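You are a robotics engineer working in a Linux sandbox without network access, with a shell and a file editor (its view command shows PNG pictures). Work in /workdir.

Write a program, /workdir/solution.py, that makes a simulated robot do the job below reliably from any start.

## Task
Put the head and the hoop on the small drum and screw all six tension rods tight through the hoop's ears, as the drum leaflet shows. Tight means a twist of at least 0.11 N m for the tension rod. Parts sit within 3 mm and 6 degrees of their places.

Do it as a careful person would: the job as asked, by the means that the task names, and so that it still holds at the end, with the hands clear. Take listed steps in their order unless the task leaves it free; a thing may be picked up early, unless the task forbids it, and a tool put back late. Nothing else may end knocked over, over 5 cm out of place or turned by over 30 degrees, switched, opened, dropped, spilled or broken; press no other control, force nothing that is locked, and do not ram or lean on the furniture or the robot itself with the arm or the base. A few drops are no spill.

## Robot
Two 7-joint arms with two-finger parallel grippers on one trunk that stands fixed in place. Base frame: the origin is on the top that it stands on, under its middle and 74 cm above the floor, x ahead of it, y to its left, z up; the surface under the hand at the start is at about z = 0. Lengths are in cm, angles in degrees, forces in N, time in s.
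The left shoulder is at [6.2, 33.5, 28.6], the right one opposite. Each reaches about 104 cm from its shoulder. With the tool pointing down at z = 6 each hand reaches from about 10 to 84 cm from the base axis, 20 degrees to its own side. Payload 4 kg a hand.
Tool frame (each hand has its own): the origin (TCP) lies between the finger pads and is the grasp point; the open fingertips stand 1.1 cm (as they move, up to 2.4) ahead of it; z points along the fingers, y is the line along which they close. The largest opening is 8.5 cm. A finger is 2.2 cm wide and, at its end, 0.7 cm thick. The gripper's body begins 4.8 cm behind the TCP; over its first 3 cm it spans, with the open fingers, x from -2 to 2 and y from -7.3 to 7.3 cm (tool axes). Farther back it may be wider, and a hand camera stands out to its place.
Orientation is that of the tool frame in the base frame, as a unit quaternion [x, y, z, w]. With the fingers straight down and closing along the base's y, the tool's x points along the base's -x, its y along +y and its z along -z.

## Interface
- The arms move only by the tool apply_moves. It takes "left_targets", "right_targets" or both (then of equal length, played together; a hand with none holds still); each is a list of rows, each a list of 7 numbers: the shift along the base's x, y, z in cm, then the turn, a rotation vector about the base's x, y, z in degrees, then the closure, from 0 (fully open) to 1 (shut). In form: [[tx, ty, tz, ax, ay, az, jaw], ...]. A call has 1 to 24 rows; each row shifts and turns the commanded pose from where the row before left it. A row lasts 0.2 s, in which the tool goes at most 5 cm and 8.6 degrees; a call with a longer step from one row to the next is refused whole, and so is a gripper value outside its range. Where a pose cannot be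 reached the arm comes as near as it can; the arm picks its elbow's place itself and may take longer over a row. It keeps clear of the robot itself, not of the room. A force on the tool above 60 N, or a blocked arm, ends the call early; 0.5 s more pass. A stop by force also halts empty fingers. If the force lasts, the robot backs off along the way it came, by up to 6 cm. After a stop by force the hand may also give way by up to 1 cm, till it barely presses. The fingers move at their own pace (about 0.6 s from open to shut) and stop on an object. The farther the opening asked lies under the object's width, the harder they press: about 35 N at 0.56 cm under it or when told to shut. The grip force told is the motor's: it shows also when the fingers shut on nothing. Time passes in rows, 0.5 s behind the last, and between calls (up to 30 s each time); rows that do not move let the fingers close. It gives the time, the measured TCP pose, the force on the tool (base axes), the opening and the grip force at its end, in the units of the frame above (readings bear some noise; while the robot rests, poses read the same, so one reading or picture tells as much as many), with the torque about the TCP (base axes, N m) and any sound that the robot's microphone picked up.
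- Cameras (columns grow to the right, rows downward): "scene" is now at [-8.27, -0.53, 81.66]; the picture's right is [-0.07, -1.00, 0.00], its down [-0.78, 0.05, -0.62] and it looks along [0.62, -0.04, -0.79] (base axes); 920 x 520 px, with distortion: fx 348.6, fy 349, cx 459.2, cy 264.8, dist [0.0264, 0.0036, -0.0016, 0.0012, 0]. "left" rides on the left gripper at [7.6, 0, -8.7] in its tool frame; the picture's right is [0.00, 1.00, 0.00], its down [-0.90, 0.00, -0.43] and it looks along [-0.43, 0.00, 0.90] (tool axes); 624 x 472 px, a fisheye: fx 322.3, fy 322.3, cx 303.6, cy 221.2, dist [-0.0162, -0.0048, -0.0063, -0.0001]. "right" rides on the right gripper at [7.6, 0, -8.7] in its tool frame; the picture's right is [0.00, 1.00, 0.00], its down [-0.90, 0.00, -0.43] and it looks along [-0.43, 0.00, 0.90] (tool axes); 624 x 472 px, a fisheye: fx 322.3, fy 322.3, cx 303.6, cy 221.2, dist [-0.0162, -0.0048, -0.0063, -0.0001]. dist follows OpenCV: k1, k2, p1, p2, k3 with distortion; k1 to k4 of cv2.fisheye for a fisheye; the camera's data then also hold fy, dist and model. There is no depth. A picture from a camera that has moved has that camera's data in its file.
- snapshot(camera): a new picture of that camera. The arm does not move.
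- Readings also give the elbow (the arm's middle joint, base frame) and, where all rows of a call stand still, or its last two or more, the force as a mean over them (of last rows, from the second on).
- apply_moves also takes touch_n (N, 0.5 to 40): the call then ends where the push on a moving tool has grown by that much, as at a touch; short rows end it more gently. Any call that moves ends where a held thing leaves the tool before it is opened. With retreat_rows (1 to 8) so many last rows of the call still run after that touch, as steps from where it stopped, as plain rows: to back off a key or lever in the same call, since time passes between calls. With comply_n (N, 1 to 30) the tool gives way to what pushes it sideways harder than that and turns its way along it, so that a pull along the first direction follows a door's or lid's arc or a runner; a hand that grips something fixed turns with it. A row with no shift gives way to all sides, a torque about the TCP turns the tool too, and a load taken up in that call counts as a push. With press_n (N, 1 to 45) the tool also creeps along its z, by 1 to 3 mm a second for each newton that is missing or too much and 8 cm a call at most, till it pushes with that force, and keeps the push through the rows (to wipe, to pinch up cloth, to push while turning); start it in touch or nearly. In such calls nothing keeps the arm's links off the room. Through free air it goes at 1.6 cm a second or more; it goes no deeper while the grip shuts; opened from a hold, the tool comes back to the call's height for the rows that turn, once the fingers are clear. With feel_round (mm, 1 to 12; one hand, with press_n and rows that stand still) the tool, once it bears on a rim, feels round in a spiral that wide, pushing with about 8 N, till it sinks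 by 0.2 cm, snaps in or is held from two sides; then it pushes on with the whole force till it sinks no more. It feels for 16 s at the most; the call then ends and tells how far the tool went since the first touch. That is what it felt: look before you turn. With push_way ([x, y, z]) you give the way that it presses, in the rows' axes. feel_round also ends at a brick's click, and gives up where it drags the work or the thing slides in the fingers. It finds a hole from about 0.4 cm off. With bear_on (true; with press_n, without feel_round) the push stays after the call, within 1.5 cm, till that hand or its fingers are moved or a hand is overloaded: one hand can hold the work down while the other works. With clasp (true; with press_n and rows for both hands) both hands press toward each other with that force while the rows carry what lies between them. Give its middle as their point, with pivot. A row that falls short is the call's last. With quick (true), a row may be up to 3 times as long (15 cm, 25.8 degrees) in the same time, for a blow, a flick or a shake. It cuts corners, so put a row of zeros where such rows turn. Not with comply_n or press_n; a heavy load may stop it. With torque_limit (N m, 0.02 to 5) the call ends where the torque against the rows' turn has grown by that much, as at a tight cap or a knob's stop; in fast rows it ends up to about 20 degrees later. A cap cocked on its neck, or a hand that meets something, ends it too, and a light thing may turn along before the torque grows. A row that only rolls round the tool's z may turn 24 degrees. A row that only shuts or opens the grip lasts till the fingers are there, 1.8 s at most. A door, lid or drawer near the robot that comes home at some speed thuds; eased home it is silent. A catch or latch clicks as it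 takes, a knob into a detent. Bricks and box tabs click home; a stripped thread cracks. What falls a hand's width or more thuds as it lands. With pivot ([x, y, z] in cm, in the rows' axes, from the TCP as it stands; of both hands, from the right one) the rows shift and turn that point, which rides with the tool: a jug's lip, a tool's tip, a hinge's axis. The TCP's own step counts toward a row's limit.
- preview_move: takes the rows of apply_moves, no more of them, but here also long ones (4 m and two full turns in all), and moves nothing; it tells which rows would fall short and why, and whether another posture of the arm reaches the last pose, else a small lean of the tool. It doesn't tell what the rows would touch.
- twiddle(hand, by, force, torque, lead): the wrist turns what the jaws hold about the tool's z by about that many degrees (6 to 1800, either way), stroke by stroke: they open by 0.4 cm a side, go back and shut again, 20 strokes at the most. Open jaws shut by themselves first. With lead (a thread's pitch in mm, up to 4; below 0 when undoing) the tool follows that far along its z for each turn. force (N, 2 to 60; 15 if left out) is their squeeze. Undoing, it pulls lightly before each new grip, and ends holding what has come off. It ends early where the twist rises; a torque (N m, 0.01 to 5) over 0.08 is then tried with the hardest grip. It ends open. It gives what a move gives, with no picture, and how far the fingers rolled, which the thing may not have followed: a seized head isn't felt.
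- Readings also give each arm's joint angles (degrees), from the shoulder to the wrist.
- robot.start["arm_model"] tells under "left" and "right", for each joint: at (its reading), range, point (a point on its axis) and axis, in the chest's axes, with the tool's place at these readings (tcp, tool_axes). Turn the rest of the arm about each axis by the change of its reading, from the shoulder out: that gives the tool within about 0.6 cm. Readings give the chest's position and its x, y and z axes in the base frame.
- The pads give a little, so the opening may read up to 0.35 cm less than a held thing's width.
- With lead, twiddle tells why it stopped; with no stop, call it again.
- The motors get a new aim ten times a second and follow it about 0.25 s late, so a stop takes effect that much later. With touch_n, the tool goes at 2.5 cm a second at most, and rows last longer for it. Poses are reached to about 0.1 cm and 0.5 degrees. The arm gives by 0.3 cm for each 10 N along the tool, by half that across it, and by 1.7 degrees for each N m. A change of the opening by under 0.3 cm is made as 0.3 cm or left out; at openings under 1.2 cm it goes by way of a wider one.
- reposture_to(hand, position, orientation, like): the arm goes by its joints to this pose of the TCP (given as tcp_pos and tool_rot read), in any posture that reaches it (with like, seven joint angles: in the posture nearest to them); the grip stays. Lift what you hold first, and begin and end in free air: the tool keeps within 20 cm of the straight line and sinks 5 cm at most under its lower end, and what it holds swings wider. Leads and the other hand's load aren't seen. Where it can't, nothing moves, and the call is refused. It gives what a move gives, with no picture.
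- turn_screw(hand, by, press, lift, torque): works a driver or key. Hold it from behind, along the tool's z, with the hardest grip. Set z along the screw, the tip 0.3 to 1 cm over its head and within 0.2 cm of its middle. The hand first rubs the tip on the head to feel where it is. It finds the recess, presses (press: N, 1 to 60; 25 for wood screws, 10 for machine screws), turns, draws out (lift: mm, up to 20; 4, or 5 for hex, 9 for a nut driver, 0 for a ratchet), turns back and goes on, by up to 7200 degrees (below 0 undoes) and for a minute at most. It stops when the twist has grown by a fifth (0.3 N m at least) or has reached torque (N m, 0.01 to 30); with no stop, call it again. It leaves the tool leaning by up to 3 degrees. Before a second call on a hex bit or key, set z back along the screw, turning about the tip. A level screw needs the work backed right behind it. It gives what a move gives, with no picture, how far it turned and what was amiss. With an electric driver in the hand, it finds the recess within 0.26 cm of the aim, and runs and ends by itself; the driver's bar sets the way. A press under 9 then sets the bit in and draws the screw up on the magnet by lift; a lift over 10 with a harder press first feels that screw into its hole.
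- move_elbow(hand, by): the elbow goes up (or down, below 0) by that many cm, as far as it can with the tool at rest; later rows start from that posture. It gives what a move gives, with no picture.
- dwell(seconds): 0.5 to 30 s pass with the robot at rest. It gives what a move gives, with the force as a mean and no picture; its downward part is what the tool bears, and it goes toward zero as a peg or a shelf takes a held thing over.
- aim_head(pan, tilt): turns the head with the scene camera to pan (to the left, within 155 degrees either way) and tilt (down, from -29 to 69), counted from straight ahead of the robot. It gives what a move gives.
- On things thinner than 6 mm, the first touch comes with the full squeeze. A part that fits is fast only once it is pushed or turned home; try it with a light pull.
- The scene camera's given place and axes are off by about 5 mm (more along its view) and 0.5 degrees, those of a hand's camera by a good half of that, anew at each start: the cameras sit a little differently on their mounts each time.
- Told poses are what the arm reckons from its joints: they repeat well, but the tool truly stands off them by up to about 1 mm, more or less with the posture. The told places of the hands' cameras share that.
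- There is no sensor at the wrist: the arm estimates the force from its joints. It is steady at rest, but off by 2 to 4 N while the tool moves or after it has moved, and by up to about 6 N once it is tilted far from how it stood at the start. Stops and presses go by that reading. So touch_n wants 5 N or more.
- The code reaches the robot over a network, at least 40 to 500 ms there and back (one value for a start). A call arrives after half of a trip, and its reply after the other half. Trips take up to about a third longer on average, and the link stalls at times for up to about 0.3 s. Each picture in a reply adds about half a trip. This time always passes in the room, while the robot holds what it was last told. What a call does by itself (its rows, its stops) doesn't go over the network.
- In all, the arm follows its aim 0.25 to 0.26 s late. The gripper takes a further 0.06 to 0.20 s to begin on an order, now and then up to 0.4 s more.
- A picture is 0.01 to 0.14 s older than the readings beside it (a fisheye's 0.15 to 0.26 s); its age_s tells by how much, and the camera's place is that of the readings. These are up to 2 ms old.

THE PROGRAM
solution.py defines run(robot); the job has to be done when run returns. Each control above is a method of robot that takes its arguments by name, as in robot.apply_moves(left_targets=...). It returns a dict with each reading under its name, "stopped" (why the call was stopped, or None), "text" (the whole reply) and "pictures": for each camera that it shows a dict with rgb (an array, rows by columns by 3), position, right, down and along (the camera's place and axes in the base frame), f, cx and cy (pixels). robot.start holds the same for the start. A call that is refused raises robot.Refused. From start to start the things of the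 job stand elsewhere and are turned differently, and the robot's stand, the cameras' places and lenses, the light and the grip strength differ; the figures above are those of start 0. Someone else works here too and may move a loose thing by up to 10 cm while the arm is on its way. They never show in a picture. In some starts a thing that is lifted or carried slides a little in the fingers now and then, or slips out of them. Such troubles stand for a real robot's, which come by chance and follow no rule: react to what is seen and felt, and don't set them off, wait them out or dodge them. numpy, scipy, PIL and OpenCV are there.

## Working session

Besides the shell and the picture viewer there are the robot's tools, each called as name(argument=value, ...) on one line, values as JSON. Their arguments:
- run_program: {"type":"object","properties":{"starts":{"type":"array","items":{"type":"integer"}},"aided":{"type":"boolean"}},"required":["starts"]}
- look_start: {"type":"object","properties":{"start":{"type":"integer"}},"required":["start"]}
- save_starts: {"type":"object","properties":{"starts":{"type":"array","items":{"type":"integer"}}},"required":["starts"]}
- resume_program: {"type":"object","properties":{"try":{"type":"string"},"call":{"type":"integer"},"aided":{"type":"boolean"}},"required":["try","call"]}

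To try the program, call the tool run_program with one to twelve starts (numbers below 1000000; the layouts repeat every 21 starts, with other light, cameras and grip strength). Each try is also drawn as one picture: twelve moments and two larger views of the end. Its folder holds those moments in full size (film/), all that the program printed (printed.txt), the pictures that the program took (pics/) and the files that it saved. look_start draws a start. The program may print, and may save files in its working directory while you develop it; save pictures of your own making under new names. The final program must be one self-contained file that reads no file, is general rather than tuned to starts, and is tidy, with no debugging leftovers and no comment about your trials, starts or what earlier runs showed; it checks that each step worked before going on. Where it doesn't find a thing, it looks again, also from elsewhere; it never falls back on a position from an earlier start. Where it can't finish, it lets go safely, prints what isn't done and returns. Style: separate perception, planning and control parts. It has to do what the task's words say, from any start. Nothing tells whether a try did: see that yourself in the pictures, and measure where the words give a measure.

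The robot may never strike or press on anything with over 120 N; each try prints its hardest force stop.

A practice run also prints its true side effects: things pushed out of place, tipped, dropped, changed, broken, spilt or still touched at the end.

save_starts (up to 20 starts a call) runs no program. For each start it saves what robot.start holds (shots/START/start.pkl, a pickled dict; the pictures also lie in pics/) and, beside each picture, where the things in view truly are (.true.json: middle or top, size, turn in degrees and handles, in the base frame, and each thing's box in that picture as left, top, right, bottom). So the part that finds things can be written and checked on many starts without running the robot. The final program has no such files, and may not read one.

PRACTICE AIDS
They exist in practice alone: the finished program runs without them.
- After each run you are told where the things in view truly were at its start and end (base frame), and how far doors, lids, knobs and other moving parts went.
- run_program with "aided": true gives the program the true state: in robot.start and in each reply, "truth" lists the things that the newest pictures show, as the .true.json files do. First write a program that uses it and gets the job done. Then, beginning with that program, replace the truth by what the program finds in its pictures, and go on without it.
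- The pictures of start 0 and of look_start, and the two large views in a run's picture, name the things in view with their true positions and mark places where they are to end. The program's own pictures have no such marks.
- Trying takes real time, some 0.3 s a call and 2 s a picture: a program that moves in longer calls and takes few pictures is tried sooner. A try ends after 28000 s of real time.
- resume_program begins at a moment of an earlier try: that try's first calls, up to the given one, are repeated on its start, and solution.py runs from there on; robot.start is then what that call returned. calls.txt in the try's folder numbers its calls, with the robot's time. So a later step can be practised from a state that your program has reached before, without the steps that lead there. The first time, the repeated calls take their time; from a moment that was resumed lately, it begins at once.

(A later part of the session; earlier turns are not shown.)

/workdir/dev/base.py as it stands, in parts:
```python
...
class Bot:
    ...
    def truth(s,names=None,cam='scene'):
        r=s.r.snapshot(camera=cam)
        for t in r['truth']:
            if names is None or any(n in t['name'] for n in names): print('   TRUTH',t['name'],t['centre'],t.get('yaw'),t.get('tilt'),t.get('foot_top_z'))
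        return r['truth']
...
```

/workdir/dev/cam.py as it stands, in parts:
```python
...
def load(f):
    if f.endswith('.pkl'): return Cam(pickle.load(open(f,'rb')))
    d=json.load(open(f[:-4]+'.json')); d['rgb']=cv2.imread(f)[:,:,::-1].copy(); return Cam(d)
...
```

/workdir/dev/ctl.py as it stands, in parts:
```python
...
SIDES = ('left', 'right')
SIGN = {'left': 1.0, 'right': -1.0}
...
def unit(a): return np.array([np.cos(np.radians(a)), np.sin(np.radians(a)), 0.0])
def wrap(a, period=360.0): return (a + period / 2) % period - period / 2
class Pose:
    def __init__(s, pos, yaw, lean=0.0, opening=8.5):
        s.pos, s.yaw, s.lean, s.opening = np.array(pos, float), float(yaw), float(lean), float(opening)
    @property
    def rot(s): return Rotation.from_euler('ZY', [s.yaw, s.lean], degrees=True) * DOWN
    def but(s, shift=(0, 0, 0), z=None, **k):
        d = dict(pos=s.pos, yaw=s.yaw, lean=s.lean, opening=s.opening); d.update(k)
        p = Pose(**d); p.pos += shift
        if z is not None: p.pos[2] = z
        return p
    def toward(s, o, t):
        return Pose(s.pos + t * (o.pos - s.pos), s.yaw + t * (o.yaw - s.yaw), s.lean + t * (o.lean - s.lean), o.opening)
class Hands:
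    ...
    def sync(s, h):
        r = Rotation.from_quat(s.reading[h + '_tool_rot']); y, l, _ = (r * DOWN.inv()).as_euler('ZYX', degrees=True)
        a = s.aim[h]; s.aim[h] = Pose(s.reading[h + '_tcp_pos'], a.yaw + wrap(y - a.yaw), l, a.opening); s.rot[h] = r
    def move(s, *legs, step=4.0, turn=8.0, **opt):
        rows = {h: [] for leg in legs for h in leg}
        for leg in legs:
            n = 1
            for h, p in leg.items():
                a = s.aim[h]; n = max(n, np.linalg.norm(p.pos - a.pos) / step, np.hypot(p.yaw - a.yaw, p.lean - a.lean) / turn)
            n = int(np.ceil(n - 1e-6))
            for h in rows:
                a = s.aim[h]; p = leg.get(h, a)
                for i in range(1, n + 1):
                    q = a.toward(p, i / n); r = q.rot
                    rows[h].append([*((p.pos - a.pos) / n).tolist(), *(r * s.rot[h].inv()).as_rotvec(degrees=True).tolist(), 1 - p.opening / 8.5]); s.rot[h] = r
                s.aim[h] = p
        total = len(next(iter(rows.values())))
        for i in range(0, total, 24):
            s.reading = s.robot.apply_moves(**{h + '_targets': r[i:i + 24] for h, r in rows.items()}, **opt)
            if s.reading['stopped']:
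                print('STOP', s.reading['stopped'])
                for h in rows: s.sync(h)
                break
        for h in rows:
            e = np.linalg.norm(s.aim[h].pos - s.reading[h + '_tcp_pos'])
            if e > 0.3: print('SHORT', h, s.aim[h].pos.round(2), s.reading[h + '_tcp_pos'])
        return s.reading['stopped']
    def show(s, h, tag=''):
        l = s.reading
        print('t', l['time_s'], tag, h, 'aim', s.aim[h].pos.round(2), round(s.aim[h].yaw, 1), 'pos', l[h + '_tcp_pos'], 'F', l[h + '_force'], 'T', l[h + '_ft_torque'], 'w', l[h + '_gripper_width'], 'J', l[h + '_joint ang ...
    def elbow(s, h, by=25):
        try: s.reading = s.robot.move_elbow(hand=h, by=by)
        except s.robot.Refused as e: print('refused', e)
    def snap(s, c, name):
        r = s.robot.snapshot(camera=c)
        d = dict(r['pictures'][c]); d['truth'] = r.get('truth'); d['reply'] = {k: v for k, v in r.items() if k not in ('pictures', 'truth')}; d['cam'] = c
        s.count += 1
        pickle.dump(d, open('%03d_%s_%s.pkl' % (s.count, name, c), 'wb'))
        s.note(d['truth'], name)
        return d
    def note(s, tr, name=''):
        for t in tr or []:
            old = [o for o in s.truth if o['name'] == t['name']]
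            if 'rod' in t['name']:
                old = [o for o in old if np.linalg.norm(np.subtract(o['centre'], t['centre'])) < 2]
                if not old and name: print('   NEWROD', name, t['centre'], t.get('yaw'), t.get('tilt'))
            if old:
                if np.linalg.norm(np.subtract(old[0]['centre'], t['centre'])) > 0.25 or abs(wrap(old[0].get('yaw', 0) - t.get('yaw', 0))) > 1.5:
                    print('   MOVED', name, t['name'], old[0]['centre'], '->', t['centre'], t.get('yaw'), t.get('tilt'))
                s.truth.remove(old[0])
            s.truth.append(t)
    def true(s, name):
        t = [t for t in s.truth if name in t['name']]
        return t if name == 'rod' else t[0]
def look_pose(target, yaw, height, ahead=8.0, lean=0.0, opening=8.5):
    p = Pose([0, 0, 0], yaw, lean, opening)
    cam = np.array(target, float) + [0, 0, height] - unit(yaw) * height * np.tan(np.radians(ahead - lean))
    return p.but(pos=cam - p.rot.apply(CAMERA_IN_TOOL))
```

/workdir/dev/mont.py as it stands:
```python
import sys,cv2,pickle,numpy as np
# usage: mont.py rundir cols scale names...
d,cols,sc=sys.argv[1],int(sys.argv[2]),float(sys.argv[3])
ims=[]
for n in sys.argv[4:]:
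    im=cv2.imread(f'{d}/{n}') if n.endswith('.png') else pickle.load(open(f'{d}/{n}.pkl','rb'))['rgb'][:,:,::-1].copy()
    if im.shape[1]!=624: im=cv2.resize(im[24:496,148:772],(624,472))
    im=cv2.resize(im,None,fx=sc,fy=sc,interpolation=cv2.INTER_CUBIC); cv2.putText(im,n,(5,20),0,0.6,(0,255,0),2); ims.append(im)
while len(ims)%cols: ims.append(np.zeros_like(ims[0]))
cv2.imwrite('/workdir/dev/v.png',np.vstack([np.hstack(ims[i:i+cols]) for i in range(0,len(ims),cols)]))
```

```bash
cd /workdir; python - <<'EOF'
import pickle,glob,numpy as np
for s in range(20):
    try: d=pickle.load(open(f'shots/{s}/start.pkl','rb'))
    except: continue
    print(s,d['left_tcp_pos'],np.round(d['left_joint angles']).astype(int).tolist(),'|',d['right_tcp_pos'],np.round(d['right_joint angles']).astype(int).tolist(),np.round(d['right_elbow']))
print(d['arm_model']['right']); print([k for k in d])
EOF
python dev/mont.py runs/011_start2 4 0.75 002_park_left 003_park_right 004_cal_right 005_cal_right 006_cal_right 007_cal_left 008_cal_left 009_cal_left
```

```text
0 [36.1, 10.7, 36.89] [18, 10, -22, 85, 4, 86, 140] | [46.29, -28.52, 33.33] [-42, 33, -82, 85, 33, 90, 141] [ 22. -49.  64.]
1 [54.17, 3.92, 29.68] [20, 38, -24, 56, 15, 88, 140] | [33.17, -31.7, 37.25] [92, -24, 60, 101, 21, 92, 146] [  7. -50.  67.]
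2 [42.8, 16.85, 35.69] [-1, 15, -32, 82, 8, 85, 148] | [43.64, -14.47, 33.63] [-2, 19, -40, 82, 12, 83, 142] [ 20. -34.  68.]
3 [43.39, 15.26, 31.0] [-5, 20, -42, 87, 13, 78, 142] | [34.96, -13.87, 38.56] [7, 6, -30, 87, 3, 88, 144] [ 10. -33.  70.]
4 [36.86, 7.56, 36.17] [25, 13, -18, 82, 4, 85, 136] | [36.59, -27.96, 35.95] [113, -28, 71, 99, 26, 91, 136] [ 14. -50.  66.]
5 [35.9, 11.3, 39.18] [18, 9, -22, 82, 3, 90, 141] | [47.66, -26.12, 32.26] [-31, 26, -62, 84, 24, 83, 148] [ 21. -43.  66.]
6 [53.72, 7.98, 30.73] [15, 35, -26, 61, 15, 87, 143] | [43.82, -49.27, 33.16] [13, 17, 50, 87, -13, 82, -142] [ 19. -31.  69.]
7 [54.25, 3.44, 31.42] [24, 38, -18, 53, 11, 91, 142] | [45.44, -44.04, 36.55] [27, 18, 60, 82, -16, 89, -147] [ 19. -28.  68.]
8 [45.51, 6.5, 38.99] [26, 23, -12, 62, 5, 95, 142] | [47.02, -27.21, 33.43] [-38, 34, -81, 83, 34, 91, 139] [ 24. -48.  64.]
9 [45.67, 5.53, 36.18] [9, 30, -49, 65, 22, 93, 128] | [37.26, -26.92, 33.64] [119, -32, 73, 101, 30, 89, 130] [ 17. -51.  65.]
10 [45.59, 6.25, 36.56] [25, 24, -15, 67, 6, 90, 141] | [50.04, -45.66, 29.87] [20, 28, 58, 83, -24, 82, -141] [ 25. -27.  66.]
11 [43.74, 14.17, 31.57] [7, 18, -27, 85, 8, 79, 145] | [45.18, -30.2, 29.45] [-46, 39, -88, 93, 39, 87, 136] [ 23. -52.  62.]
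12 [43.99, 13.45, 28.39] [1, 22, -38, 89, 14, 74, 140] | [45.32, -30.07, 35.76] [-45, 30, -82, 83, 30, 92, 146] [ 20. -48.  65.]
13 [45.37, 7.62, 37.71] [23, 22, -16, 66, 6, 92, 142] | [44.91, -30.59, 31.81] [-48, 36, -88, 90, 36, 89, 139] [ 21. -52.  63.]
14 [54.25, 3.15, 30.26] [24, 38, -18, 54, 11, 89, 142] | [47.61, -43.85, 29.62] [25, 24, 59, 89, -21, 79, -144] [ 22. -26.  67.]
15 [35.92, 11.19, 35.59] [16, 9, -24, 88, 4, 83, 140] | [42.35, -34.08, 31.32] [119, -42, 77, 98, 40, 93, 135] [ 20. -56.  60.]
17 [45.81, 2.92, 36.89] [38, 26, 2, 61, -1, 93, 144] | [36.27, -28.31, 33.06] [113, -30, 71, 104, 28, 87, 134] [ 15. -51.  65.]
18 [44.03, 13.21, 30.51] [1, 21, -38, 86, 13, 78, 140] | [37.82, -26.2, 33.74] [122, -31, 75, 100, 30, 89, 130] [ 18. -51.  65.]
19 [35.03, 13.74, 38.31] [11, 6, -25, 87, 2, 88, 144] | [41.46, -19.9, 38.3] [-19, 14, -52, 82, 11, 89, 148] [ 15. -37.  69.]
{'at': [-19.37, 14.12, -51.66, 81.85, 11.0, 89.19, 148.45], 'range': [[-175.0, 175.0], [-126.0, 126.0], [-175.0, 175.0], [2.0, 145.0], [-175.0, 175.0], [-117.0, 117.0], [-175.0, 175.0]], 'point': [[6.0, -33.0, -12.83], [5.82, -33.51, 0.0], [10.45, -35.81, 20.41], [14.97, -36.98, 40.93], [32.4, -25.53, 40.79], [41.42, -19.97, 40.66], [41.43, -19.93, 23.92]], 'axis': [[0.0, 0.0, 1.0], [0.3317, 0.9434, 0.0], [-0.2302, 0.0809, -0.9698], [-0.5119, 0.8375, 0.1914], [-0.8519, -0.5235, 0.0124], [-0.5236, 0.852, 0.0007], [-0.0011, -0.0015, 1.0]], 'slides': [False, False, False, False, False, False, False], 'tcp': [41.44, -19.91, 9.71], 'tool_axes': [[-1.0, -0.0004, -0.0011], [-0.0004, 1.0, 0.0015], [0.0011, 0.0015, -1.0]]}
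['stopped', 'text', 'time_s', 'left_tcp_pos', 'left_tool_rot', 'left_force', 'left_ft_torque', 'left_gripper_width', 'left_gripper_force', 'left_joint angles', 'left_elbow', 'right_tcp_pos', 'right_tool_rot', 'right_force', 'right_ft_torque', 'right_gripper_width', 'right_gripper_force', 'right_joint angles', 'right_elbow', 'chest position', 'chest axes', 'head pan, tilt', 'pictures', 'arm_model']
```

View /workdir/dev/v.png

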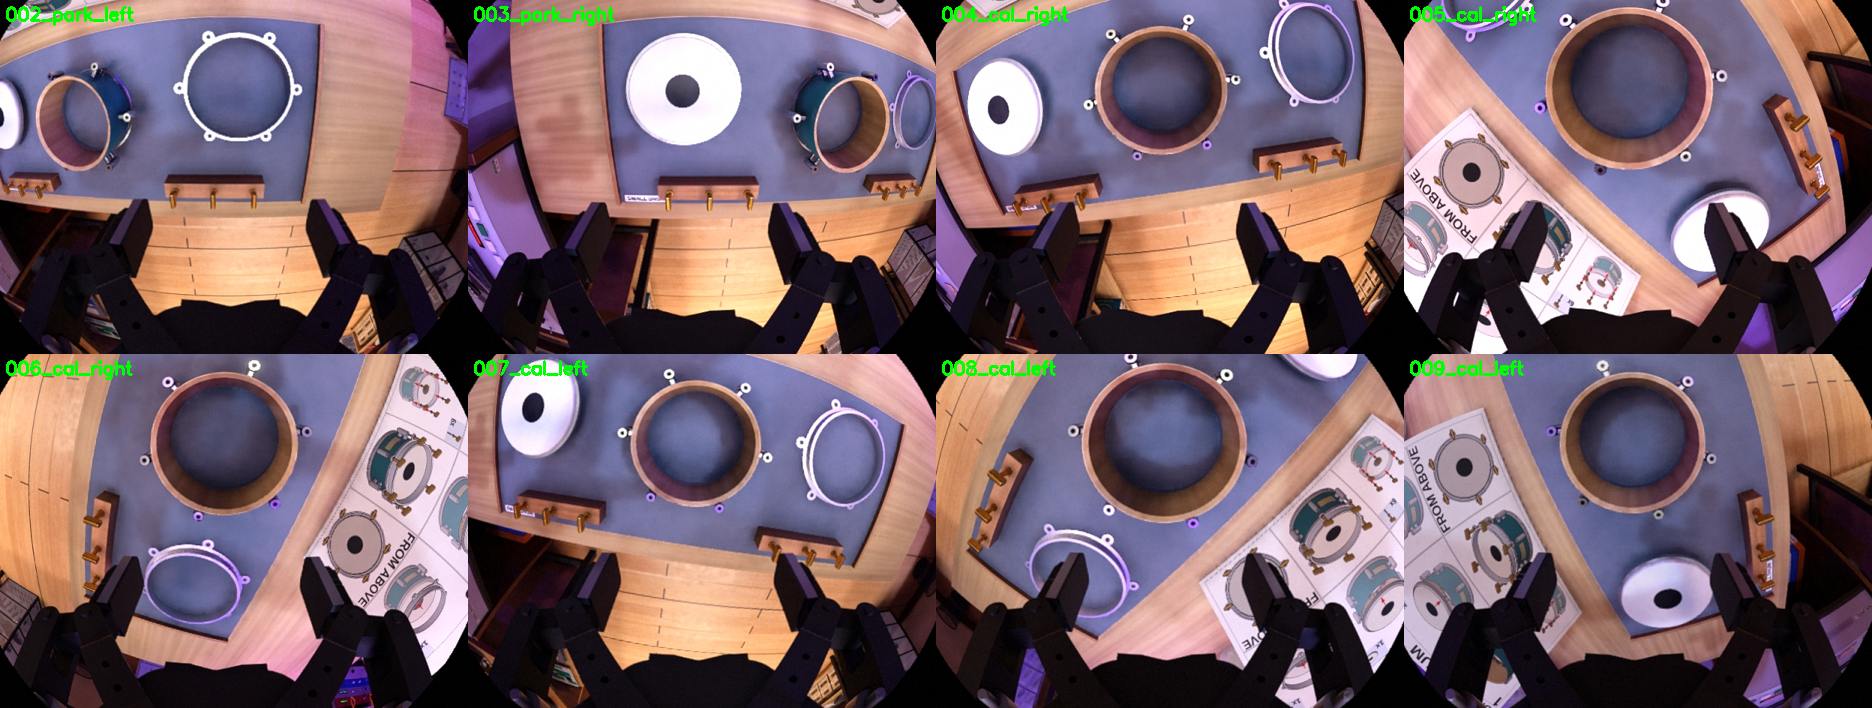

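```bash
cd /workdir; python - <<'EOF'
s=open('dev/ctl.py').read()
s=s.replace("class Pose:","""LOG = open('log.txt', 'a', buffering=1)
def log(*a): print(*a, file=LOG)
def say(*a): print(*a); log(*a)
class Pose:""",1)
s=s.replace("print('STOP'","log('STOP'").replace("print('SHORT'","say('SHORT'").replace("print('t', l[","log('t', l[").replace("print('   NEWROD'","log('   NEWROD'").replace("print('   MOVED'","log('   MOVED'")
s=s.replace("    def elbow(s","""    def posture(s, h, p):
        az = -SIGN[h] * np.degrees(np.arctan2(p.pos[1] - SIGN[h] * 33.5, p.pos[0] - 6.2))
        s.reading = s.robot.reposture_to(hand=h, position=p.pos.tolist(), orientation=p.rot.as_quat().tolist(), like=[az, 28, 0, 78, 0, 75, 180 - az - SIGN[h] * p.yaw])
        s.aim[h] = p.but(opening=s.aim[h].opening); s.sync(h)
    def elbow(s""",1)
s+='''
def cradle(c, bottom, gap, lean=20.0, opening=5.0, depth=1.2):
    out = {}
    for h in SIDES:
        p = Pose([0, 0, 0], SIGN[h] * 90, lean, opening)
        touch = np.array([c[0], c[1] + SIGN[h] * (np.sqrt(8.25 ** 2 - (opening / 2) ** 2) + gap), bottom])
        out[h] = p.but(pos=touch - p.rot.apply([1.1, 0, 2.05 - depth]))
    return out
'''
open('dev/ctl.py','w').write(s)
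EOF
cat > dev/aided1.py <<'EOF'
def run(robot):
    H = Hands(robot); H.note(robot.start['truth'])
    def ctr(n): return np.array(H.true(n)['centre'], float)
    def rep(tag, n):
        t = H.true(n); say(tag, n, t['centre'], t.get('yaw'), t.get('tilt'))
    c = ctr('shell'); c[2] = 9.5
    park = {h: Pose([c[0] + 3, c[1] + SIGN[h] * 24, 29], SIGN[h] * 180) for h in SIDES}
    for h in SIDES: H.posture(h, park[h]); H.show(h, 'park')
    for h in SIDES: H.snap(h, 'park')
    for h in ('left', 'right'):
        for yaw, ht in ((270, 20), (170, 28), (70, 22)):
            c = ctr('shell'); c[2] = 9.5
            H.move({h: look_pose(c, SIGN[h] * yaw, ht, ahead=11)}); H.show(h, 'cal'); H.snap(h, 'cal')
        if h == 'left': H.move({h: park[h].but(yaw=90)})
    # head
    for k in range(3):
        hd = ctr('head'); up = cradle(hd, hd[2] - 0.7 + 7, 1.5)
        H.move({h: p.but(z=max(p.pos[2], 19)) for h, p in up.items()}, up)
        for h in SIDES: H.snap(h, 'headup'); H.show(h, 'headup')
        if np.linalg.norm(ctr('head') - hd) < 0.3: break
        rep('DISTURBED', 'head')
    zb = hd[2] - 0.7
    H.move(cradle(hd, zb, 1.5), step=2.5)
    for h in SIDES: H.snap(h, 'headat')
    H.move(cradle(hd, zb, 0.3), step=0.6); H.move(cradle(hd, zb, -0.3), step=0.15)
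    for h in SIDES: H.show(h, 'squeeze')
    H.move(cradle(hd, zb + 1, -0.3), step=0.3); H.move(cradle(hd, 13, -0.3), step=1.0)
    for h in SIDES: H.snap(h, 'headlift'); H.show(h, 'lift')
    H.snap('scene', 'headlift')
    off = ctr('head') - [hd[0], hd[1], 13.7]; say('head in hand', off.round(2), H.true('head').get('tilt'))
    c = ctr('shell')
    H.move(cradle(c - off, 13, -0.3), step=1.2)
    for h in SIDES: H.snap(h, 'headover'); H.show(h, 'over')
    H.snap('scene', 'headover')
    off = ctr('head') - [c[0] - off[0], c[1] - off[1], 13.7]; say('head in hand', off.round(2), H.true('head').get('tilt'))
    if np.linalg.norm(off) > 3: return
    c = ctr('shell') - off
    H.move(cradle(c, 10.2 - off[2], -0.3), step=0.8); H.move(cradle(c, 8.3 - off[2], -0.3), step=0.2)
    for h in SIDES: H.snap(h, 'headon'); H.show(h, 'on')
    H.move(cradle(c, 8.3 - off[2], 1.5), step=0.4); H.move(cradle(c, 15, 1.5), step=2)
    for h in SIDES: H.snap(h, 'headoff')
    c = ctr('shell'); c[2] = 9.5
    H.move({'right': park['right'], 'left': H.aim['left'].but(z=22)}); H.move({'left': look_pose(c, 90, 22, ahead=11)}); H.snap('left', 'headcheck')
    rep('placed', 'head'); rep('placed', 'shell')
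    # hoop
    h = 'left'
    for k in range(3):
        hp = ctr('hoop')
        H.move({h: look_pose(hp + [0, 0, 1], 90, 23, ahead=11)}); H.snap(h, 'hooplook')
        hp = ctr('hoop'); ph = wrap(H.true('hoop')['yaw'] - 90, 60)
        grip = Pose(hp + 8.0 * unit(180 + ph), 90 + ph, 0, 3).but(z=4.4)
        H.move({h: grip.but(z=8)}); H.snap(h, 'hoopup')
        if np.linalg.norm(ctr('hoop') - hp) < 0.3: break
        rep('DISTURBED', 'hoop')
    H.move({h: grip}, step=1.5); grip = grip.but(opening=0); H.move({h: grip}); H.show(h, 'pinch')
    st = H.move({h: grip.but(z=16.5)}, step=1.5); H.snap(h, 'hooplift'); H.show(h, 'lift')
    def inhand(): return (H.aim[h].rot.inv().apply(ctr('hoop') - H.reading[h + '_tcp_pos'])).round(2), H.true('hoop')['yaw'] - H.aim[h].yaw, H.true('hoop').get('tilt')
    say('hoop in hand', st, *inhand())
    c = ctr('shell'); ph = wrap(H.true('shell')['yaw'] - 90, 60)
    over = Pose(c + 8.0 * unit(180 + ph), 90 + ph, 0, 0).but(z=16.5)
    st = H.move({h: over}, step=2); H.snap(h, 'hoopover'); say('hoop in hand', st, *inhand())
    d = ctr('head') - ctr('hoop'); d[2] = 0
    if np.linalg.norm(d) > 3 or ctr('hoop')[2] < 12: return
    st = H.move({h: over.but(shift=d, z=13.7)}, step=1); H.snap(h, 'hoopnear'); say('hoop in hand', st, *inhand())
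    H.move({h: H.aim[h].but(z=12.4)}, step=0.25); H.show(h, 'hoopon'); H.snap(h, 'hoopon')
    H.move({h: H.aim[h].but(opening=3)}); H.move({h: H.aim[h].but(z=20)}, step=2)
    c[2] = 9.5; H.move({h: look_pose(c, 120, 22, ahead=11)}); H.snap(h, 'hoopcheck')
    for n in ('hoop', 'head', 'shell'): rep('placed', n)
    H.move({h: park[h]})
    # rods
    for h, phi in (('left', 90), ('right', -90), ('left', 30), ('right', -150), ('left', 150), ('right', -30)):
        sg = SIGN[h]
        H.snap(h, 'rack')
        def racked(): return sorted([t for t in H.true('rod') if t['centre'][2] < 6 and sg * (t['centre'][1] - c[1]) > 10 and t in seen], key=lambda t: sg * t['centre'][1])
        seen = H.truth[-len(pickle.load(open('%03d_rack_%s.pkl' % (H.count, h), 'rb'))['truth']):]
        if not racked(): say('no rod'); continue
        r = np.array(racked()[0]['centre'], float)
        H.move({h: look_pose([r[0], r[1], 7.9], sg * 180, 14, ahead=15, opening=3)}); tr = H.snap(h, 'rodlook')['truth']
        def near(tr, p): return min([t for t in tr if 'rod' in t['name']], key=lambda t: np.linalg.norm(np.array(t['centre']) - p))
        t = near(tr, r)
        if np.linalg.norm(np.array(t['centre']) - r) > 0.3: say('DISTURBED rod', r, t['centre'], t.get('tilt'))
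        r = np.array(t['centre'], float)
        g = Pose([r[0], r[1], 9.0], sg * 180, 0, 3)
        H.move({h: g.but(z=12)}, {h: g}, step=2); g = g.but(opening=0); H.move({h: g}); H.show(h, 'rodgrip'); H.snap(h, 'rodgrip')
        st = H.move({h: g.but(z=13)}, step=1.0); st = st or H.move({h: g.but(z=20)}, step=3)
        def rodin(tag, st):
            tr = H.snap(h, tag)['truth']; p = np.array(H.reading[h + '_tcp_pos'])
            t = near(tr, p - [0, 0, 4.3]); o = H.aim[h].rot.inv().apply(np.array(t['centre']) - p)
            odd = st or np.linalg.norm(o - [0, 0, 4.3]) > 0.2 or t.get('tilt', 0) > 1
            (say if odd else log)('rod in hand', tag, h, phi, st, o.round(2), t.get('tilt'), t['centre'], H.reading[h + '_gripper_width']); return o
        if np.linalg.norm(rodin('rodlift', st)) > 6: H.move({h: park[h]}); continue
        c = ctr('shell'); ph = phi + wrap(H.true('shell')['yaw'] - 90, 60)
        lug = c + 9.3 * unit(ph); yaw = sg * np.clip(180 + sg * ph, 210, 270)
        at = Pose(lug, yaw, 0, 0)
        st = H.move({h: at.but(shift=-1.5 * unit(yaw), z=20.5)}); o = rodin('drumlook', st)
        if np.linalg.norm(o) > 6: H.move({h: park[h]}); continue
        c = ctr('shell'); lug = c + 9.3 * unit(ph); ear = ctr('hoop') + 9.3 * unit(phi + wrap(H.true('hoop')['yaw'] - 90, 60))
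        st = H.move({h: at.but(pos=ear, z=17.4)}, step=1.5); o = rodin('earlook', st)
        st = H.move({h: at.but(pos=ear, z=16.2)}, {h: at.but(pos=lug, z=15.4)}, {h: at.but(pos=lug, z=14.2)}, step=0.3, touch_n=6); H.show(h, 'in'); z = H.reading[h + '_tcp_pos'][2]
        H.snap(h, 'rodin'); 
        if z > 14.8: say('insert failed', h, phi, z, st); H.move({h: H.aim[h].but(z=20)}); return
        p = at.but(pos=lug, z=z)
        if h == 'right': p = p.but(yaw=p.yaw + 180); H.move({h: p}, turn=12)
        for k in range(2):
            H.move({h: p}, {h: p.but(yaw=p.yaw - 180, shift=[0, 0, -0.05])}, turn=12); H.show(h, 'stroke'); p = p.but(shift=[0, 0, -0.05])
            H.move({h: H.aim[h].but(opening=3.8)})
            if k == 0: H.snap(h, 'stroke'); H.move({h: p.but(opening=3.8)}, turn=12)
        H.move({h: H.aim[h].but(z=21)}); t = near(H.snap(h, 'rodout')['truth'], lug + [0, 0, 5])
        say('rod', h, phi, 'z', z, t['centre'], t.get('foot_top_z'), t.get('tilt'), 'shell', H.true('shell')['centre'], H.true('shell')['yaw'], 'E', np.round(H.reading[h + '_elbow']))
        H.move({h: park[h]})
    c[2] = 9.5; H.move({'left': look_pose(c, 180, 24, ahead=11)}); H.snap('left', 'final'); H.move({'left': park['left']})
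EOF
cat dev/ctl.py dev/aided1.py > solution.py
```

```text
(no output)
```

run_program(starts=[1,2,4,6], aided=true)

```text
start 1: the program ran to its end; ended at 211 s after 129 calls; force stops 0; side effects: drum rod4 is still touched; picture: runs/012_start1/film.png
truly, at the start (base frame, cm): drum head middle [47.0, -37.0, 4.5], turned 90.0 degrees; drum hoop middle [47.0, 14.0, 2.1], turned 90.0 degrees; tension rod middle [63.8, -26.5, 4.7], turned -180.0 degrees; tension rod middle [63.8, -33.0, 4.7], turned -180.0 degrees; tension rod middle [63.8, -39.5, 4.7], turned -180.0 degrees; tension rod middle [63.8, 3.5, 4.7], turned -180.0 degrees; tension rod middle [63.8, 10.0, 4.7], turned -180.0 degrees; tension rod middle [63.8, 16.5, 4.7], turned -180.0 degrees; small drum shell middle [50.0, -11.5, 5.3], turned 90.0 degrees; small drum tray middle [52.0, -11.5, 2.5], turned 90.0 degrees; drum leaflet middle [20.4, -3.1, 13.3], turned 84.0 degrees
truly, at the end (base frame, cm): drum head middle [39.8, -26.0, 9.0], turned -136.0 degrees; drum hoop middle [39.8, -26.1, 10.1], turned -136.0 degrees; tension rod middle [46.5, -19.5, 10.2], turned 78.0 degrees; tension rod middle [63.8, -33.0, 4.7], turned -180.0 degrees; tension rod middle [63.8, -39.5, 4.7], turned -180.0 degrees; tension rod middle [33.2, -32.5, 10.1], turned 45.0 degrees; tension rod middle [47.1, -19.8, 15.5], turned -136.0 degrees; tension rod middle [63.8, 16.5, 4.7], turned -180.0 degrees; small drum shell middle [39.8, -26.0, 5.3], turned -136.0 degrees; small drum tray middle [52.0, -11.5, 2.5], turned 90.0 degrees; drum leaflet middle [20.4, -3.1, 13.3], turned 84.0 degrees; reel deck zero button middle [59.2, -77.5, 15.4], slid to -0.0 (shut 0.0, open 0.2)
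truly, parts that move: reel deck zero button slides from 0 (shut) to 2 (open) mm: -0 at the start, -0 to -0 on the way, -0 at the end; reel deck stop button slides from 0 (shut) to 2 (open) mm: -0 at the start, -0 to -0 on the way, -0 at the end
head in hand [ 0.1 -0.1  0. ] 0
SHORT right [ 49.9  -20.29  13.42] [49.85, -20.6, 13.42]
head in hand [ 0.  -0.2  0. ] 0
SHORT right [ 50.   -20.19  10.62] [50.02, -20.47, 10.75]
placed head [50.0, -11.5, 9.0] 90.0 0
placed shell [50.0, -11.5, 5.3] 90.0 0
hoop in hand None [-0.27 -8.06  2.51] 0.0 1
hoop in hand None [-0.29 -7.98  2.53] 0.0 1
hoop in hand None [-0.27 -7.98  2.52] 0.0 1
placed hoop [50.0, -11.5, 10.1] 90.0 0
placed head [50.0, -11.5, 9.0] 90.0 0
placed shell [50.0, -11.5, 5.3] 90.0 0
rod left 90 z 14.47 [50.1, -2.2, 10.1] [6.8, 13.3] 0 shell [50.0, -11.5, 5.3] 90.0 E [31. 21. 61.]
rod right -90 z 14.6 [46.6, -19.6, 10.2] [6.9, 13.4] 0 shell [39.9, -26.0, 5.3] -136.0 E [ 22. -25.  66.]
rod in hand rodlift left 30 None [0.06 0.06 4.58] 1 [63.8, 9.8, 15.6] 0.81
rod in hand drumlook left 30 None [-0.11 -0.04  4.56] 1 [47.6, -18.7, 16.1] 0.81
SHORT left [ 46.49 -19.64  17.4 ] [46.99, -19.72, 18.19]
rod in hand earlook left 30 None [0.02 0.13 4.49] 1 [47.1, -19.8, 13.7] 0.81
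insert failed left 30 18.19 stopped in row 3 (left hand): the force on the tool changed by as much as was asked; the commanded pose now lies on the row's line, as far along as the tool got

start 2: the program ran to its end; ended at 235 s after 129 calls; force stops 0; side effects: drum rod4 is still touched; picture: runs/012_start2/film.png
truly, at the start (base frame, cm): drum head middle [47.0, -17.0, 4.5], turned 90.0 degrees; drum hoop middle [47.0, 34.0, 2.1], turned 90.0 degrees; tension rod middle [63.8, -6.5, 4.7], turned -180.0 degrees; tension rod middle [63.8, -13.0, 4.7], turned -180.0 degrees; tension rod middle [63.8, -19.5, 4.7], turned -180.0 degrees; tension rod middle [63.8, 23.5, 4.7], turned -180.0 degrees; tension rod middle [63.8, 30.0, 4.7], turned -180.0 degrees; tension rod middle [63.8, 36.5, 4.7], turned -180.0 degrees; small drum shell middle [50.0, 8.5, 5.3], turned 90.0 degrees; small drum tray middle [52.0, 8.5, 2.5], turned 90.0 degrees; drum leaflet middle [20.3, 1.8, 13.3], turned 87.0 degrees
truly, at the end (base frame, cm): drum head middle [39.7, -6.0, 9.0], turned -132.0 degrees; drum hoop middle [39.7, -6.0, 10.1], turned -133.0 degrees; tension rod middle [46.0, 0.9, 10.2], turned 95.0 degrees; tension rod middle [63.8, -13.0, 4.7], turned -180.0 degrees; tension rod middle [63.8, -19.5, 4.7], turned -180.0 degrees; tension rod middle [33.4, -12.8, 10.1], turned 48.0 degrees; tension rod middle [46.6, 0.8, 15.5], turned -133.0 degrees; tension rod middle [63.8, 36.5, 4.7], turned -180.0 degrees; small drum shell middle [39.7, -6.0, 5.3], turned -133.0 degrees; small drum tray middle [52.0, 8.5, 2.5], turned 90.0 degrees; drum leaflet middle [20.3, 1.8, 13.3], turned 87.0 degrees; reel deck zero button middle [59.2, -57.5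, 15.4], slid to -0.0 (shut 0.0, open 0.2)
truly, parts that move: reel deck zero button slides from 0 (shut) to 2 (open) mm: -0 at the start, -0 to -0 on the way, -0 at the end; reel deck stop button slides from 0 (shut) to 2 (open) mm: -0 at the start, -0 to -0 on the way, -0 at the end; reel deck play button slides from 0 (shut) to 2 (open) mm: -0 at the start, -0 to -0 on the way, -0 at the end; reel deck wind button slides from 0 (shut) to 2 (open) mm: -0 at the start, -0 to -0 on the way, -0 at the end; reel deck rewind button slides from 0 (shut) to 2 (open) mm: -0 at the start, -0 to -0 on the way, -0 at the end
SHORT right [ 47.   -25.89   4.22] [47.06, -26.17, 4.34]
head in hand [0. 0. 0.] 0
head in hand [ 0.1 -0.1  0. ] 0
placed head [50.0, 8.6, 9.0] 90.0 0
placed shell [50.0, 8.5, 5.3] 90.0 0
hoop in hand None [-0.14 -8.01  2.65] 0.0 1
hoop in hand None [-0.08 -8.    2.52] 0.0 2
hoop in hand None [-0.12 -8.05  2.59] 0.0 2
placed hoop [50.1, 8.6, 10.1] 90.0 0
placed head [50.0, 8.6, 9.0] 90.0 0
placed shell [50.0, 8.5, 5.3] 90.0 0
rod left 90 z 14.59 [50.2, 17.9, 10.1] [6.8, 13.3] 0 shell [50.0, 8.6, 5.3] 89.0 E [27. 36. 65.]
rod in hand rodlift right -90 None [-0.07 -0.02  4.53] 0 [63.8, -6.5, 15.5] 0.81
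rod in hand drumlook right -90 None [-0.06 -0.08  4.55] 0 [50.0, -2.1, 16.0] 0.81
rod in hand earlook right -90 None [-0.05 -0.1   4.52] 0 [50.3, -0.6, 12.9] 0.81
rod right -90 z 14.71 [46.1, 0.8, 10.2] [6.9, 13.4] 0 shell [39.7, -6.0, 5.3] -133.0 E [ 22. -13.  62.]
rod in hand rodlift left 30 None [-0.03 -0.04  4.6 ] 1 [63.8, 29.9, 15.6] 0.81
SHORT left [46.04  0.8  17.4 ] [46.55, 0.84, 18.21]
rod in hand earlook left 30 None [0.   0.06 4.51] 2 [46.6, 0.8, 13.7] 0.81
insert failed left 30 18.18 stopped in row 3 (left hand): the force on the tool changed by as much as was asked; the commanded pose now lies on the row's line, as far along as the tool got

start 4: the program ran to its end; ended at 149 s after 108 calls; force stops 0; side effects: drum rod0 is still touched; picture: runs/012_start4/film.png
truly, at the start (base frame, cm): drum head middle [42.0, -32.0, 4.5], turned 90.0 degrees; drum hoop middle [42.0, 19.0, 2.1], turned 90.0 degrees; tension rod middle [58.8, -21.5, 4.7], turned -180.0 degrees; tension rod middle [58.8, -28.0, 4.7], turned -180.0 degrees; tension rod middle [58.8, -34.5, 4.7], turned -180.0 degrees; tension rod middle [58.8, 8.5, 4.7], turned -180.0 degrees; tension rod middle [58.8, 15.0, 4.7], turned -180.0 degrees; tension rod middle [58.8, 21.5, 4.7], turned -180.0 degrees; drum leaflet middle [18.4, -3.0, 13.3], turned 92.0 degrees; small drum shell middle [45.0, -6.5, 5.3], turned 90.0 degrees; small drum tray middle [47.0, -6.5, 2.5], turned 90.0 degrees
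truly, at the end (base frame, cm): drum head middle [44.9, -7.9, 9.0], turned 90.0 degrees; drum hoop middle [45.0, -7.9, 10.1], turned 90.0 degrees; tension rod middle [44.9, -16.1, 15.4], turned 90.0 degrees; tension rod middle [58.8, -28.0, 4.7], turned -180.0 degrees; tension rod middle [58.8, -34.5, 4.7], turned -180.0 degrees; tension rod middle [45.0, 1.3, 10.1], turned -91.0 degrees; tension rod middle [58.8, 15.0, 4.7], turned -180.0 degrees; tension rod middle [58.8, 21.5, 4.7], turned -180.0 degrees; small drum shell middle [44.9, -8.0, 5.3], turned 89.0 degrees; small drum tray middle [47.0, -6.5, 2.5], turned 90.0 degrees; drum leaflet middle [18.4, -3.0, 13.3], turned 92.0 degrees
truly, parts that move: reel deck zero button slides from 0 (shut) to 2 (open) mm: -0 at the start, -0 to -0 on the way, -0 at the end; reel deck stop button slides from 0 (shut) to 2 (open) mm: -0 at the start, -0 to -0 on the way, -0 at the end; reel deck play button slides from 0 (shut) to 2 (open) mm: -0 at the start, -0 to -0 on the way, -0 at the end; reel deck wind button slides from 0 (shut) to 2 (open) mm: -0 at the start, -0 to -0 on the way, -0 at the end; reel deck rewind button slides from 0 (shut) to 2 (open) mm: -0 at the start, -0 to -0 on the way, -0 at the end
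head in hand [ 0.1  0.  -0.1] 1
head in hand [0. 0. 0.] 0
placed head [45.0, -6.6, 9.0] 89.0 0
placed shell [45.0, -6.5, 5.3] 90.0 0
DISTURBED hoop [42.0, 17.8, 2.1] 90.0 0
hoop in hand None [-0.05 -8.    2.81] 0.0 3
hoop in hand None [-0.07 -7.95  2.8 ] 1.0 2
hoop in hand None [-0.02 -7.95  2.8 ] 0.0 3
placed hoop [45.0, -6.6, 10.1] 90.0 0
placed head [45.0, -6.6, 9.0] 89.0 0
placed shell [45.0, -6.5, 5.3] 90.0 0
rod in hand rodlift left 90 None [ 0.07 -0.02  4.52] 1 [58.8, 8.5, 15.5] 0.82
rod in hand drumlook left 90 None [ 0.09 -0.04  4.52] 0 [44.9, 4.3, 16.0] 0.82
rod in hand earlook left 90 None [0.06 0.03 4.51] 0 [45.0, 2.7, 12.9] 0.82
rod left 90 z 14.72 [45.0, 2.8, 10.1] [6.8, 13.3] 0 shell [45.0, -6.5, 5.3] 90.0 E [29. 28. 63.]
rod in hand drumlook right -90 None [-0.    0.07  4.68] 0 [44.9, -17.3, 15.7] 0.82
rod in hand earlook right -90 None [ 0.   -0.02  4.62] 0 [45.0, -15.8, 12.7] 0.82
insert failed right -90 14.84 stopped in row 11 (right hand): the force on the tool changed by as much as was asked; the commanded pose now lies on the row's line, as far along as the tool got

start 6: the program ran to its end; ended at 212 s after 129 calls; force stops 0; side effects: drum rod4 is still touched; picture: runs/012_start6/film.png
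truly, at the start (base frame, cm): drum head middle [47.0, -37.0, 4.5], turned 90.0 degrees; drum hoop middle [47.0, 14.0, 2.1], turned 90.0 degrees; tension rod middle [63.8, -26.5, 4.7], turned -180.0 degrees; tension rod middle [63.8, -33.0, 4.7], turned -180.0 degrees; tension rod middle [63.8, -39.5, 4.7], turned -180.0 degrees; tension rod middle [63.8, 3.5, 4.7], turned -180.0 degrees; tension rod middle [63.8, 10.0, 4.7], turned -180.0 degrees; tension rod middle [63.8, 16.5, 4.7], turned -180.0 degrees; small drum shell middle [50.0, -11.5, 5.3], turned 90.0 degrees; small drum tray middle [52.0, -11.5, 2.5], turned 90.0 degrees; reel deck zero button middle [59.2, -77.5, 15.4], slid to -0.0 (shut 0.0, open 0.2); reel deck stop button middle [63.4, -77.5, 15.4], slid to -0.0 (shut 0.0, open 0.2); reel deck play button middle [67.6, -77.5, 15.4], slid to -0.0 (shut 0.0, open 0.2); drum leaflet middle [19.4, -3.2, 13.3], turned 98.0 degrees
truly, at the end (base frame, cm): drum head middle [41.1, -27.3, 9.0], turned -149.0 degrees; drum hoop middle [41.0, -27.2, 10.1], turned -150.0 degrees; tension rod middle [49.1, -22.4, 10.2], turned 179.0 degrees; tension rod middle [63.8, -33.0, 4.7], turned -180.0 degrees; tension rod middle [63.8, -39.5, 4.7], turned -180.0 degrees; tension rod middle [33.1, -31.9, 10.1], turned 31.0 degrees; tension rod middle [49.3, -21.8, 15.4], turned -150.0 degrees; tension rod middle [63.8, 16.5, 4.7], turned -180.0 degrees; small drum shell middle [41.1, -27.2, 5.3], turned -149.0 degrees; small drum tray middle [52.0, -11.5, 2.5], turned 90.0 degrees; drum leaflet middle [19.4, -3.2, 13.3], turned 98.0 degrees; reel deck zero button middle [59.2, -77.5, 15.4], slid to -0.0 (shut 0.0, open 0.2)
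truly, parts that move: reel deck zero button slides from 0 (shut) to 2 (open) mm: -0 at the start, -0 to -0 on the way, -0 at the end; reel deck stop button slides from 0 (shut) to 2 (open) mm: -0 at the start, -0 to -0 on the way, -0 at the end; reel deck play button slides from 0 (shut) to 2 (open) mm: -0 at the start, -0 to -0 on the way, -0 at the end
SHORT right [ 47.   -45.89   4.22] [47.0, -46.16, 4.38]
head in hand [ 0.  -0.1  0. ] 0
SHORT right [ 50.   -20.29  13.42] [50.08, -20.62, 13.46]
head in hand [ 0.1 -0.2  0. ] 0
SHORT right [ 49.9  -20.19  10.62] [49.99, -20.49, 10.65]
SHORT right [ 49.9  -20.19   8.72] [50.01, -20.47, 8.79]
placed head [50.0, -11.5, 9.0] 89.0 0
placed shell [50.0, -11.5, 5.3] 90.0 0
hoop in hand None [-0.15 -8.03  2.69] 0.0 1
hoop in hand None [-0.06 -8.07  2.52] 0.0 1
hoop in hand None [-0.21 -8.09  2.71] 0.0 1
placed hoop [50.0, -11.5, 10.1] 90.0 0
placed head [50.0, -11.5, 9.0] 90.0 0
placed shell [50.0, -11.5, 5.3] 90.0 0
rod left 90 z 14.66 [50.1, -2.2, 10.1] [6.8, 13.3] 0 shell [50.1, -11.5, 5.3] 89.0 E [31. 21. 60.]
rod in hand earlook right -90 None [ 0.17 -0.11  4.4 ] 1 [50.1, -21.0, 13.0] 0.8
rod right -90 z 14.57 [49.1, -22.4, 10.2] [6.9, 13.4] 0 shell [41.1, -27.2, 5.3] -149.0 E [ 22. -25.  66.]
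SHORT left [ 50.36 -21.64  20.5 ] [50.54, -20.97, 20.53]
SHORT left [ 49.05 -22.55  17.4 ] [49.38, -21.82, 18.15]
insert failed left 30 18.16 stopped in row 3 (left hand): the force on the tool changed by as much as was asked; the commanded pose now lies on the row's line, as far along as the tool got
```

```bash
cd /workdir; grep -h "rod in hand rodlift" runs/012*/log.txt; grep -v "^t " runs/012_start4/log.txt | cut -c1-150| grep -v "^rod in hand"; grep -E "rodgrip| in " runs/012_start4/log.txt | grep "^t" | cut -c1-200
```

```text
rod in hand rodlift left 90 None [0.11 0.07 4.25] 0 [63.8, 3.3, 15.7] 0.81
rod in hand rodlift right -90 None [-0.05  0.03  4.38] 1 [63.7, -26.6, 15.7] 0.81
rod in hand rodlift left 30 None [0.06 0.06 4.58] 1 [63.8, 9.8, 15.6] 0.81
rod in hand rodlift left 90 None [0.06 0.01 4.37] 1 [63.8, 23.5, 15.5] 0.81
rod in hand rodlift right -90 None [-0.07 -0.02  4.53] 0 [63.8, -6.5, 15.5] 0.81
rod in hand rodlift left 30 None [-0.03 -0.04  4.6 ] 1 [63.8, 29.9, 15.6] 0.81
rod in hand rodlift left 90 None [ 0.07 -0.02  4.52] 1 [58.8, 8.5, 15.5] 0.82
rod in hand rodlift right -90 None [ 0.04 -0.13  4.2 ] 0 [58.8, -21.3, 15.7] 0.82
rod in hand rodlift left 90 None [-0.   -0.05  4.41] 1 [63.8, 3.4, 15.7] 0.8
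rod in hand rodlift right -90 None [ 0.08 -0.03  4.39] 1 [63.9, -26.5, 15.7] 0.8
rod in hand rodlift left 30 None [ 0.1 -0.1  4.4] 1 [63.8, 9.9, 15.6] 0.8
   MOVED headlift drum head [42.0, -32.0, 4.5] -> [42.0, -32.0, 13.6] 90.0 1
head in hand [ 0.1  0.  -0.1] 1
   MOVED headover drum head [42.1, -32.0, 13.6] -> [44.9, -6.5, 13.7] 90.0 0
head in hand [0. 0. 0.] 0
   MOVED headon drum head [44.9, -6.5, 13.7] -> [45.0, -6.5, 9.1] 90.0 0
placed head [45.0, -6.6, 9.0] 89.0 0
placed shell [45.0, -6.5, 5.3] 90.0 0
   MOVED hoopup drum hoop [42.0, 19.0, 2.1] -> [42.0, 17.8, 2.1] 90.0 0
DISTURBED hoop [42.0, 17.8, 2.1] 90.0 0
   MOVED hooplook drum hoop [42.0, 17.8, 2.1] -> [41.9, 12.3, 2.1] 91.0 0
   MOVED hooplift drum hoop [41.9, 12.3, 2.1] -> [41.9, 12.3, 13.8] 91.0 3
hoop in hand None [-0.05 -8.    2.81] 0.0 3
   MOVED hoopover drum hoop [41.9, 12.3, 13.8] -> [44.9, -6.5, 13.8] 91.0 2
hoop in hand None [-0.07 -7.95  2.8 ] 1.0 2
   MOVED hoopnear drum hoop [44.9, -6.5, 13.8] -> [45.0, -6.6, 11.0] 90.0 3
hoop in hand None [-0.02 -7.95  2.8 ] 0.0 3
   MOVED hoopon drum hoop [45.0, -6.6, 11.0] -> [45.0, -6.6, 10.1] 90.0 0
placed hoop [45.0, -6.6, 10.1] 90.0 0
placed head [45.0, -6.6, 9.0] 89.0 0
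placed shell [45.0, -6.5, 5.3] 90.0 0
   NEWROD rodlift [58.8, 8.5, 15.5] -180.0 1
   NEWROD drumlook [44.9, 4.3, 16.0] -90.0 0
   NEWROD earlook [45.0, 2.7, 12.9] -90.0 0
STOP stopped in row 11 (left hand): the force on the tool changed by as much as was asked; the commanded pose now lies on the row's line, as far along
   NEWROD rodin [45.0, 2.8, 10.2] -90.0 0
   MOVED stroke tension rod [45.0, 2.8, 10.2] -> [45.0, 2.8, 10.1] 90.0 0
   MOVED rodout tension rod [45.0, 2.8, 10.1] -> [45.0, 2.8, 10.1] -90.0 0
rod left 90 z 14.72 [45.0, 2.8, 10.1] [6.8, 13.3] 0 shell [45.0, -6.5, 5.3] 90.0 E [29. 28. 63.]
   NEWROD rodlift [58.8, -21.3, 15.7] 180.0 0
   NEWROD drumlook [44.9, -17.3, 15.7] 90.0 0
   NEWROD earlook [45.0, -15.8, 12.7] 90.0 0
STOP stopped in row 11 (right hand): the force on the tool changed by as much as was asked; the commanded pose now lies on the row's line, as far alon
   NEWROD rodin [44.9, -15.8, 10.2] 90.0 0
insert failed right -90 14.84 stopped in row 11 (right hand): the force on the tool changed by as much as was asked; the commanded pose now lies on th
t 102.1 rodgrip left aim [58.8  8.5  9. ] 180.0 pos [58.7, 8.47, 9.19] F [-0.5, 4.0, 1.1] T [-0.47, -0.1, -0.04] w 0.82 J [20.5, 48.6, -8.4, 73.3, 7.5, 58.4, -30.3] E [35.69, 22.5, 56.49]
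t 113.0 in left aim [44.95  2.75 14.72] 270.2 pos [44.95, 2.75, 14.72] F [0.9, 0.4, -0.5] T [-0.11, 0.02, 0.04] w 0.82 J [44.5, 33.8, 10.4, 91.3, -6.6, 55.3, -122.2] E [23.09, 16.9, 63.51]
t 136.8 rodgrip right aim [ 58.8 -21.5   9. ] -180.0 pos [58.8, -21.48, 8.89] F [0.1, 0.6, -0.4] T [-0.13, -0.04, 0.02] w 0.82 J [7.3, 44.0, -8.1, 83.9, 6.7, 52.3, -17.3] E [35.0, -29.8, 58.9]
t 147.4 in right aim [ 44.98 -15.75  14.84] -269.8 pos [44.98, -15.75, 14.84] F [-0.1, -0.3, 0.3] T [0.04, -0.06, 0.04] w 0.82 J [31.9, 26.4, 11.3, 104.7, -6.2, 49.3, -107.6] E [22.21, -23.49, 66.22]
```

```bash
cd /workdir; ls runs/012_start4/*.pkl | xargs -n1 basename | tr '\n' ' '; cat > dev/crop.py <<'EOF'
import sys,cv2,pickle,numpy as np,glob
# usage: crop.py x0 y0 x1 y1 scale cols files...
x0,y0,x1,y1=map(int,sys.argv[1:5]); sc=float(sys.argv[5]); cols=int(sys.argv[6]); ims=[]
for f in sys.argv[7:]:
    im=pickle.load(open(f,'rb'))['rgb'][y0:y1,x0:x1,::-1].copy()
    im=cv2.resize(im,None,fx=sc,fy=sc,interpolation=cv2.INTER_CUBIC); cv2.putText(im,f.split('start')[-1][:-4],(3,12),0,0.42,(0,255,0),1); ims.append(im)
while len(ims)%cols: ims.append(np.zeros_like(ims[0]))
cv2.imwrite('/workdir/dev/v.png',np.vstack([np.hstack(ims[i:i+cols]) for i in range(0,len(ims),cols)]))
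EOF
python dev/crop.py 270 170 340 310 4 6 runs/012_start4/*{rodgrip,rodlift,drumlook,earlook,rodin}_right.pkl runs/012_start4/*stroke_left.pkl runs/012_start2/*{rodgrip,rodlift,drumlook,earlook,rodin,stroke}_right.pkl
```

```text
001_park_left.pkl 002_park_right.pkl 003_cal_left.pkl 004_cal_left.pkl 005_cal_left.pkl 006_cal_right.pkl 007_cal_right.pkl 008_cal_right.pkl 009_headup_left.pkl 010_headup_right.pkl 011_headat_left.pkl 012_headat_right.pkl 013_headlift_left.pkl 014_headlift_right.pkl 015_headlift_scene.pkl 016_headover_left.pkl 017_headover_right.pkl 018_headover_scene.pkl 019_headon_left.pkl 020_headon_right.pkl 021_headoff_left.pkl 022_headoff_right.pkl 023_headcheck_left.pkl 024_hooplook_left.pkl 025_hoopup_left.pkl 026_hooplook_left.pkl 027_hoopup_left.pkl 028_hooplift_left.pkl 029_hoopover_left.pkl 030_hoopnear_left.pkl 031_hoopon_left.pkl 032_hoopcheck_left.pkl 033_rack_left.pkl 034_rodlook_left.pkl 035_rodgrip_left.pkl 036_rodlift_left.pkl 037_drumlook_left.pkl 038_earlook_left.pkl 039_rodin_left.pkl 040_stroke_left.pkl 041_rodout_left.pkl 042_rack_right.pkl 043_rodlook_right.pkl 044_rodgrip_right.pkl 045_rodlift_right.pkl 046_drumlook_right.pkl 047_earlook_right.pkl 048_rodin_right.pkl 
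```

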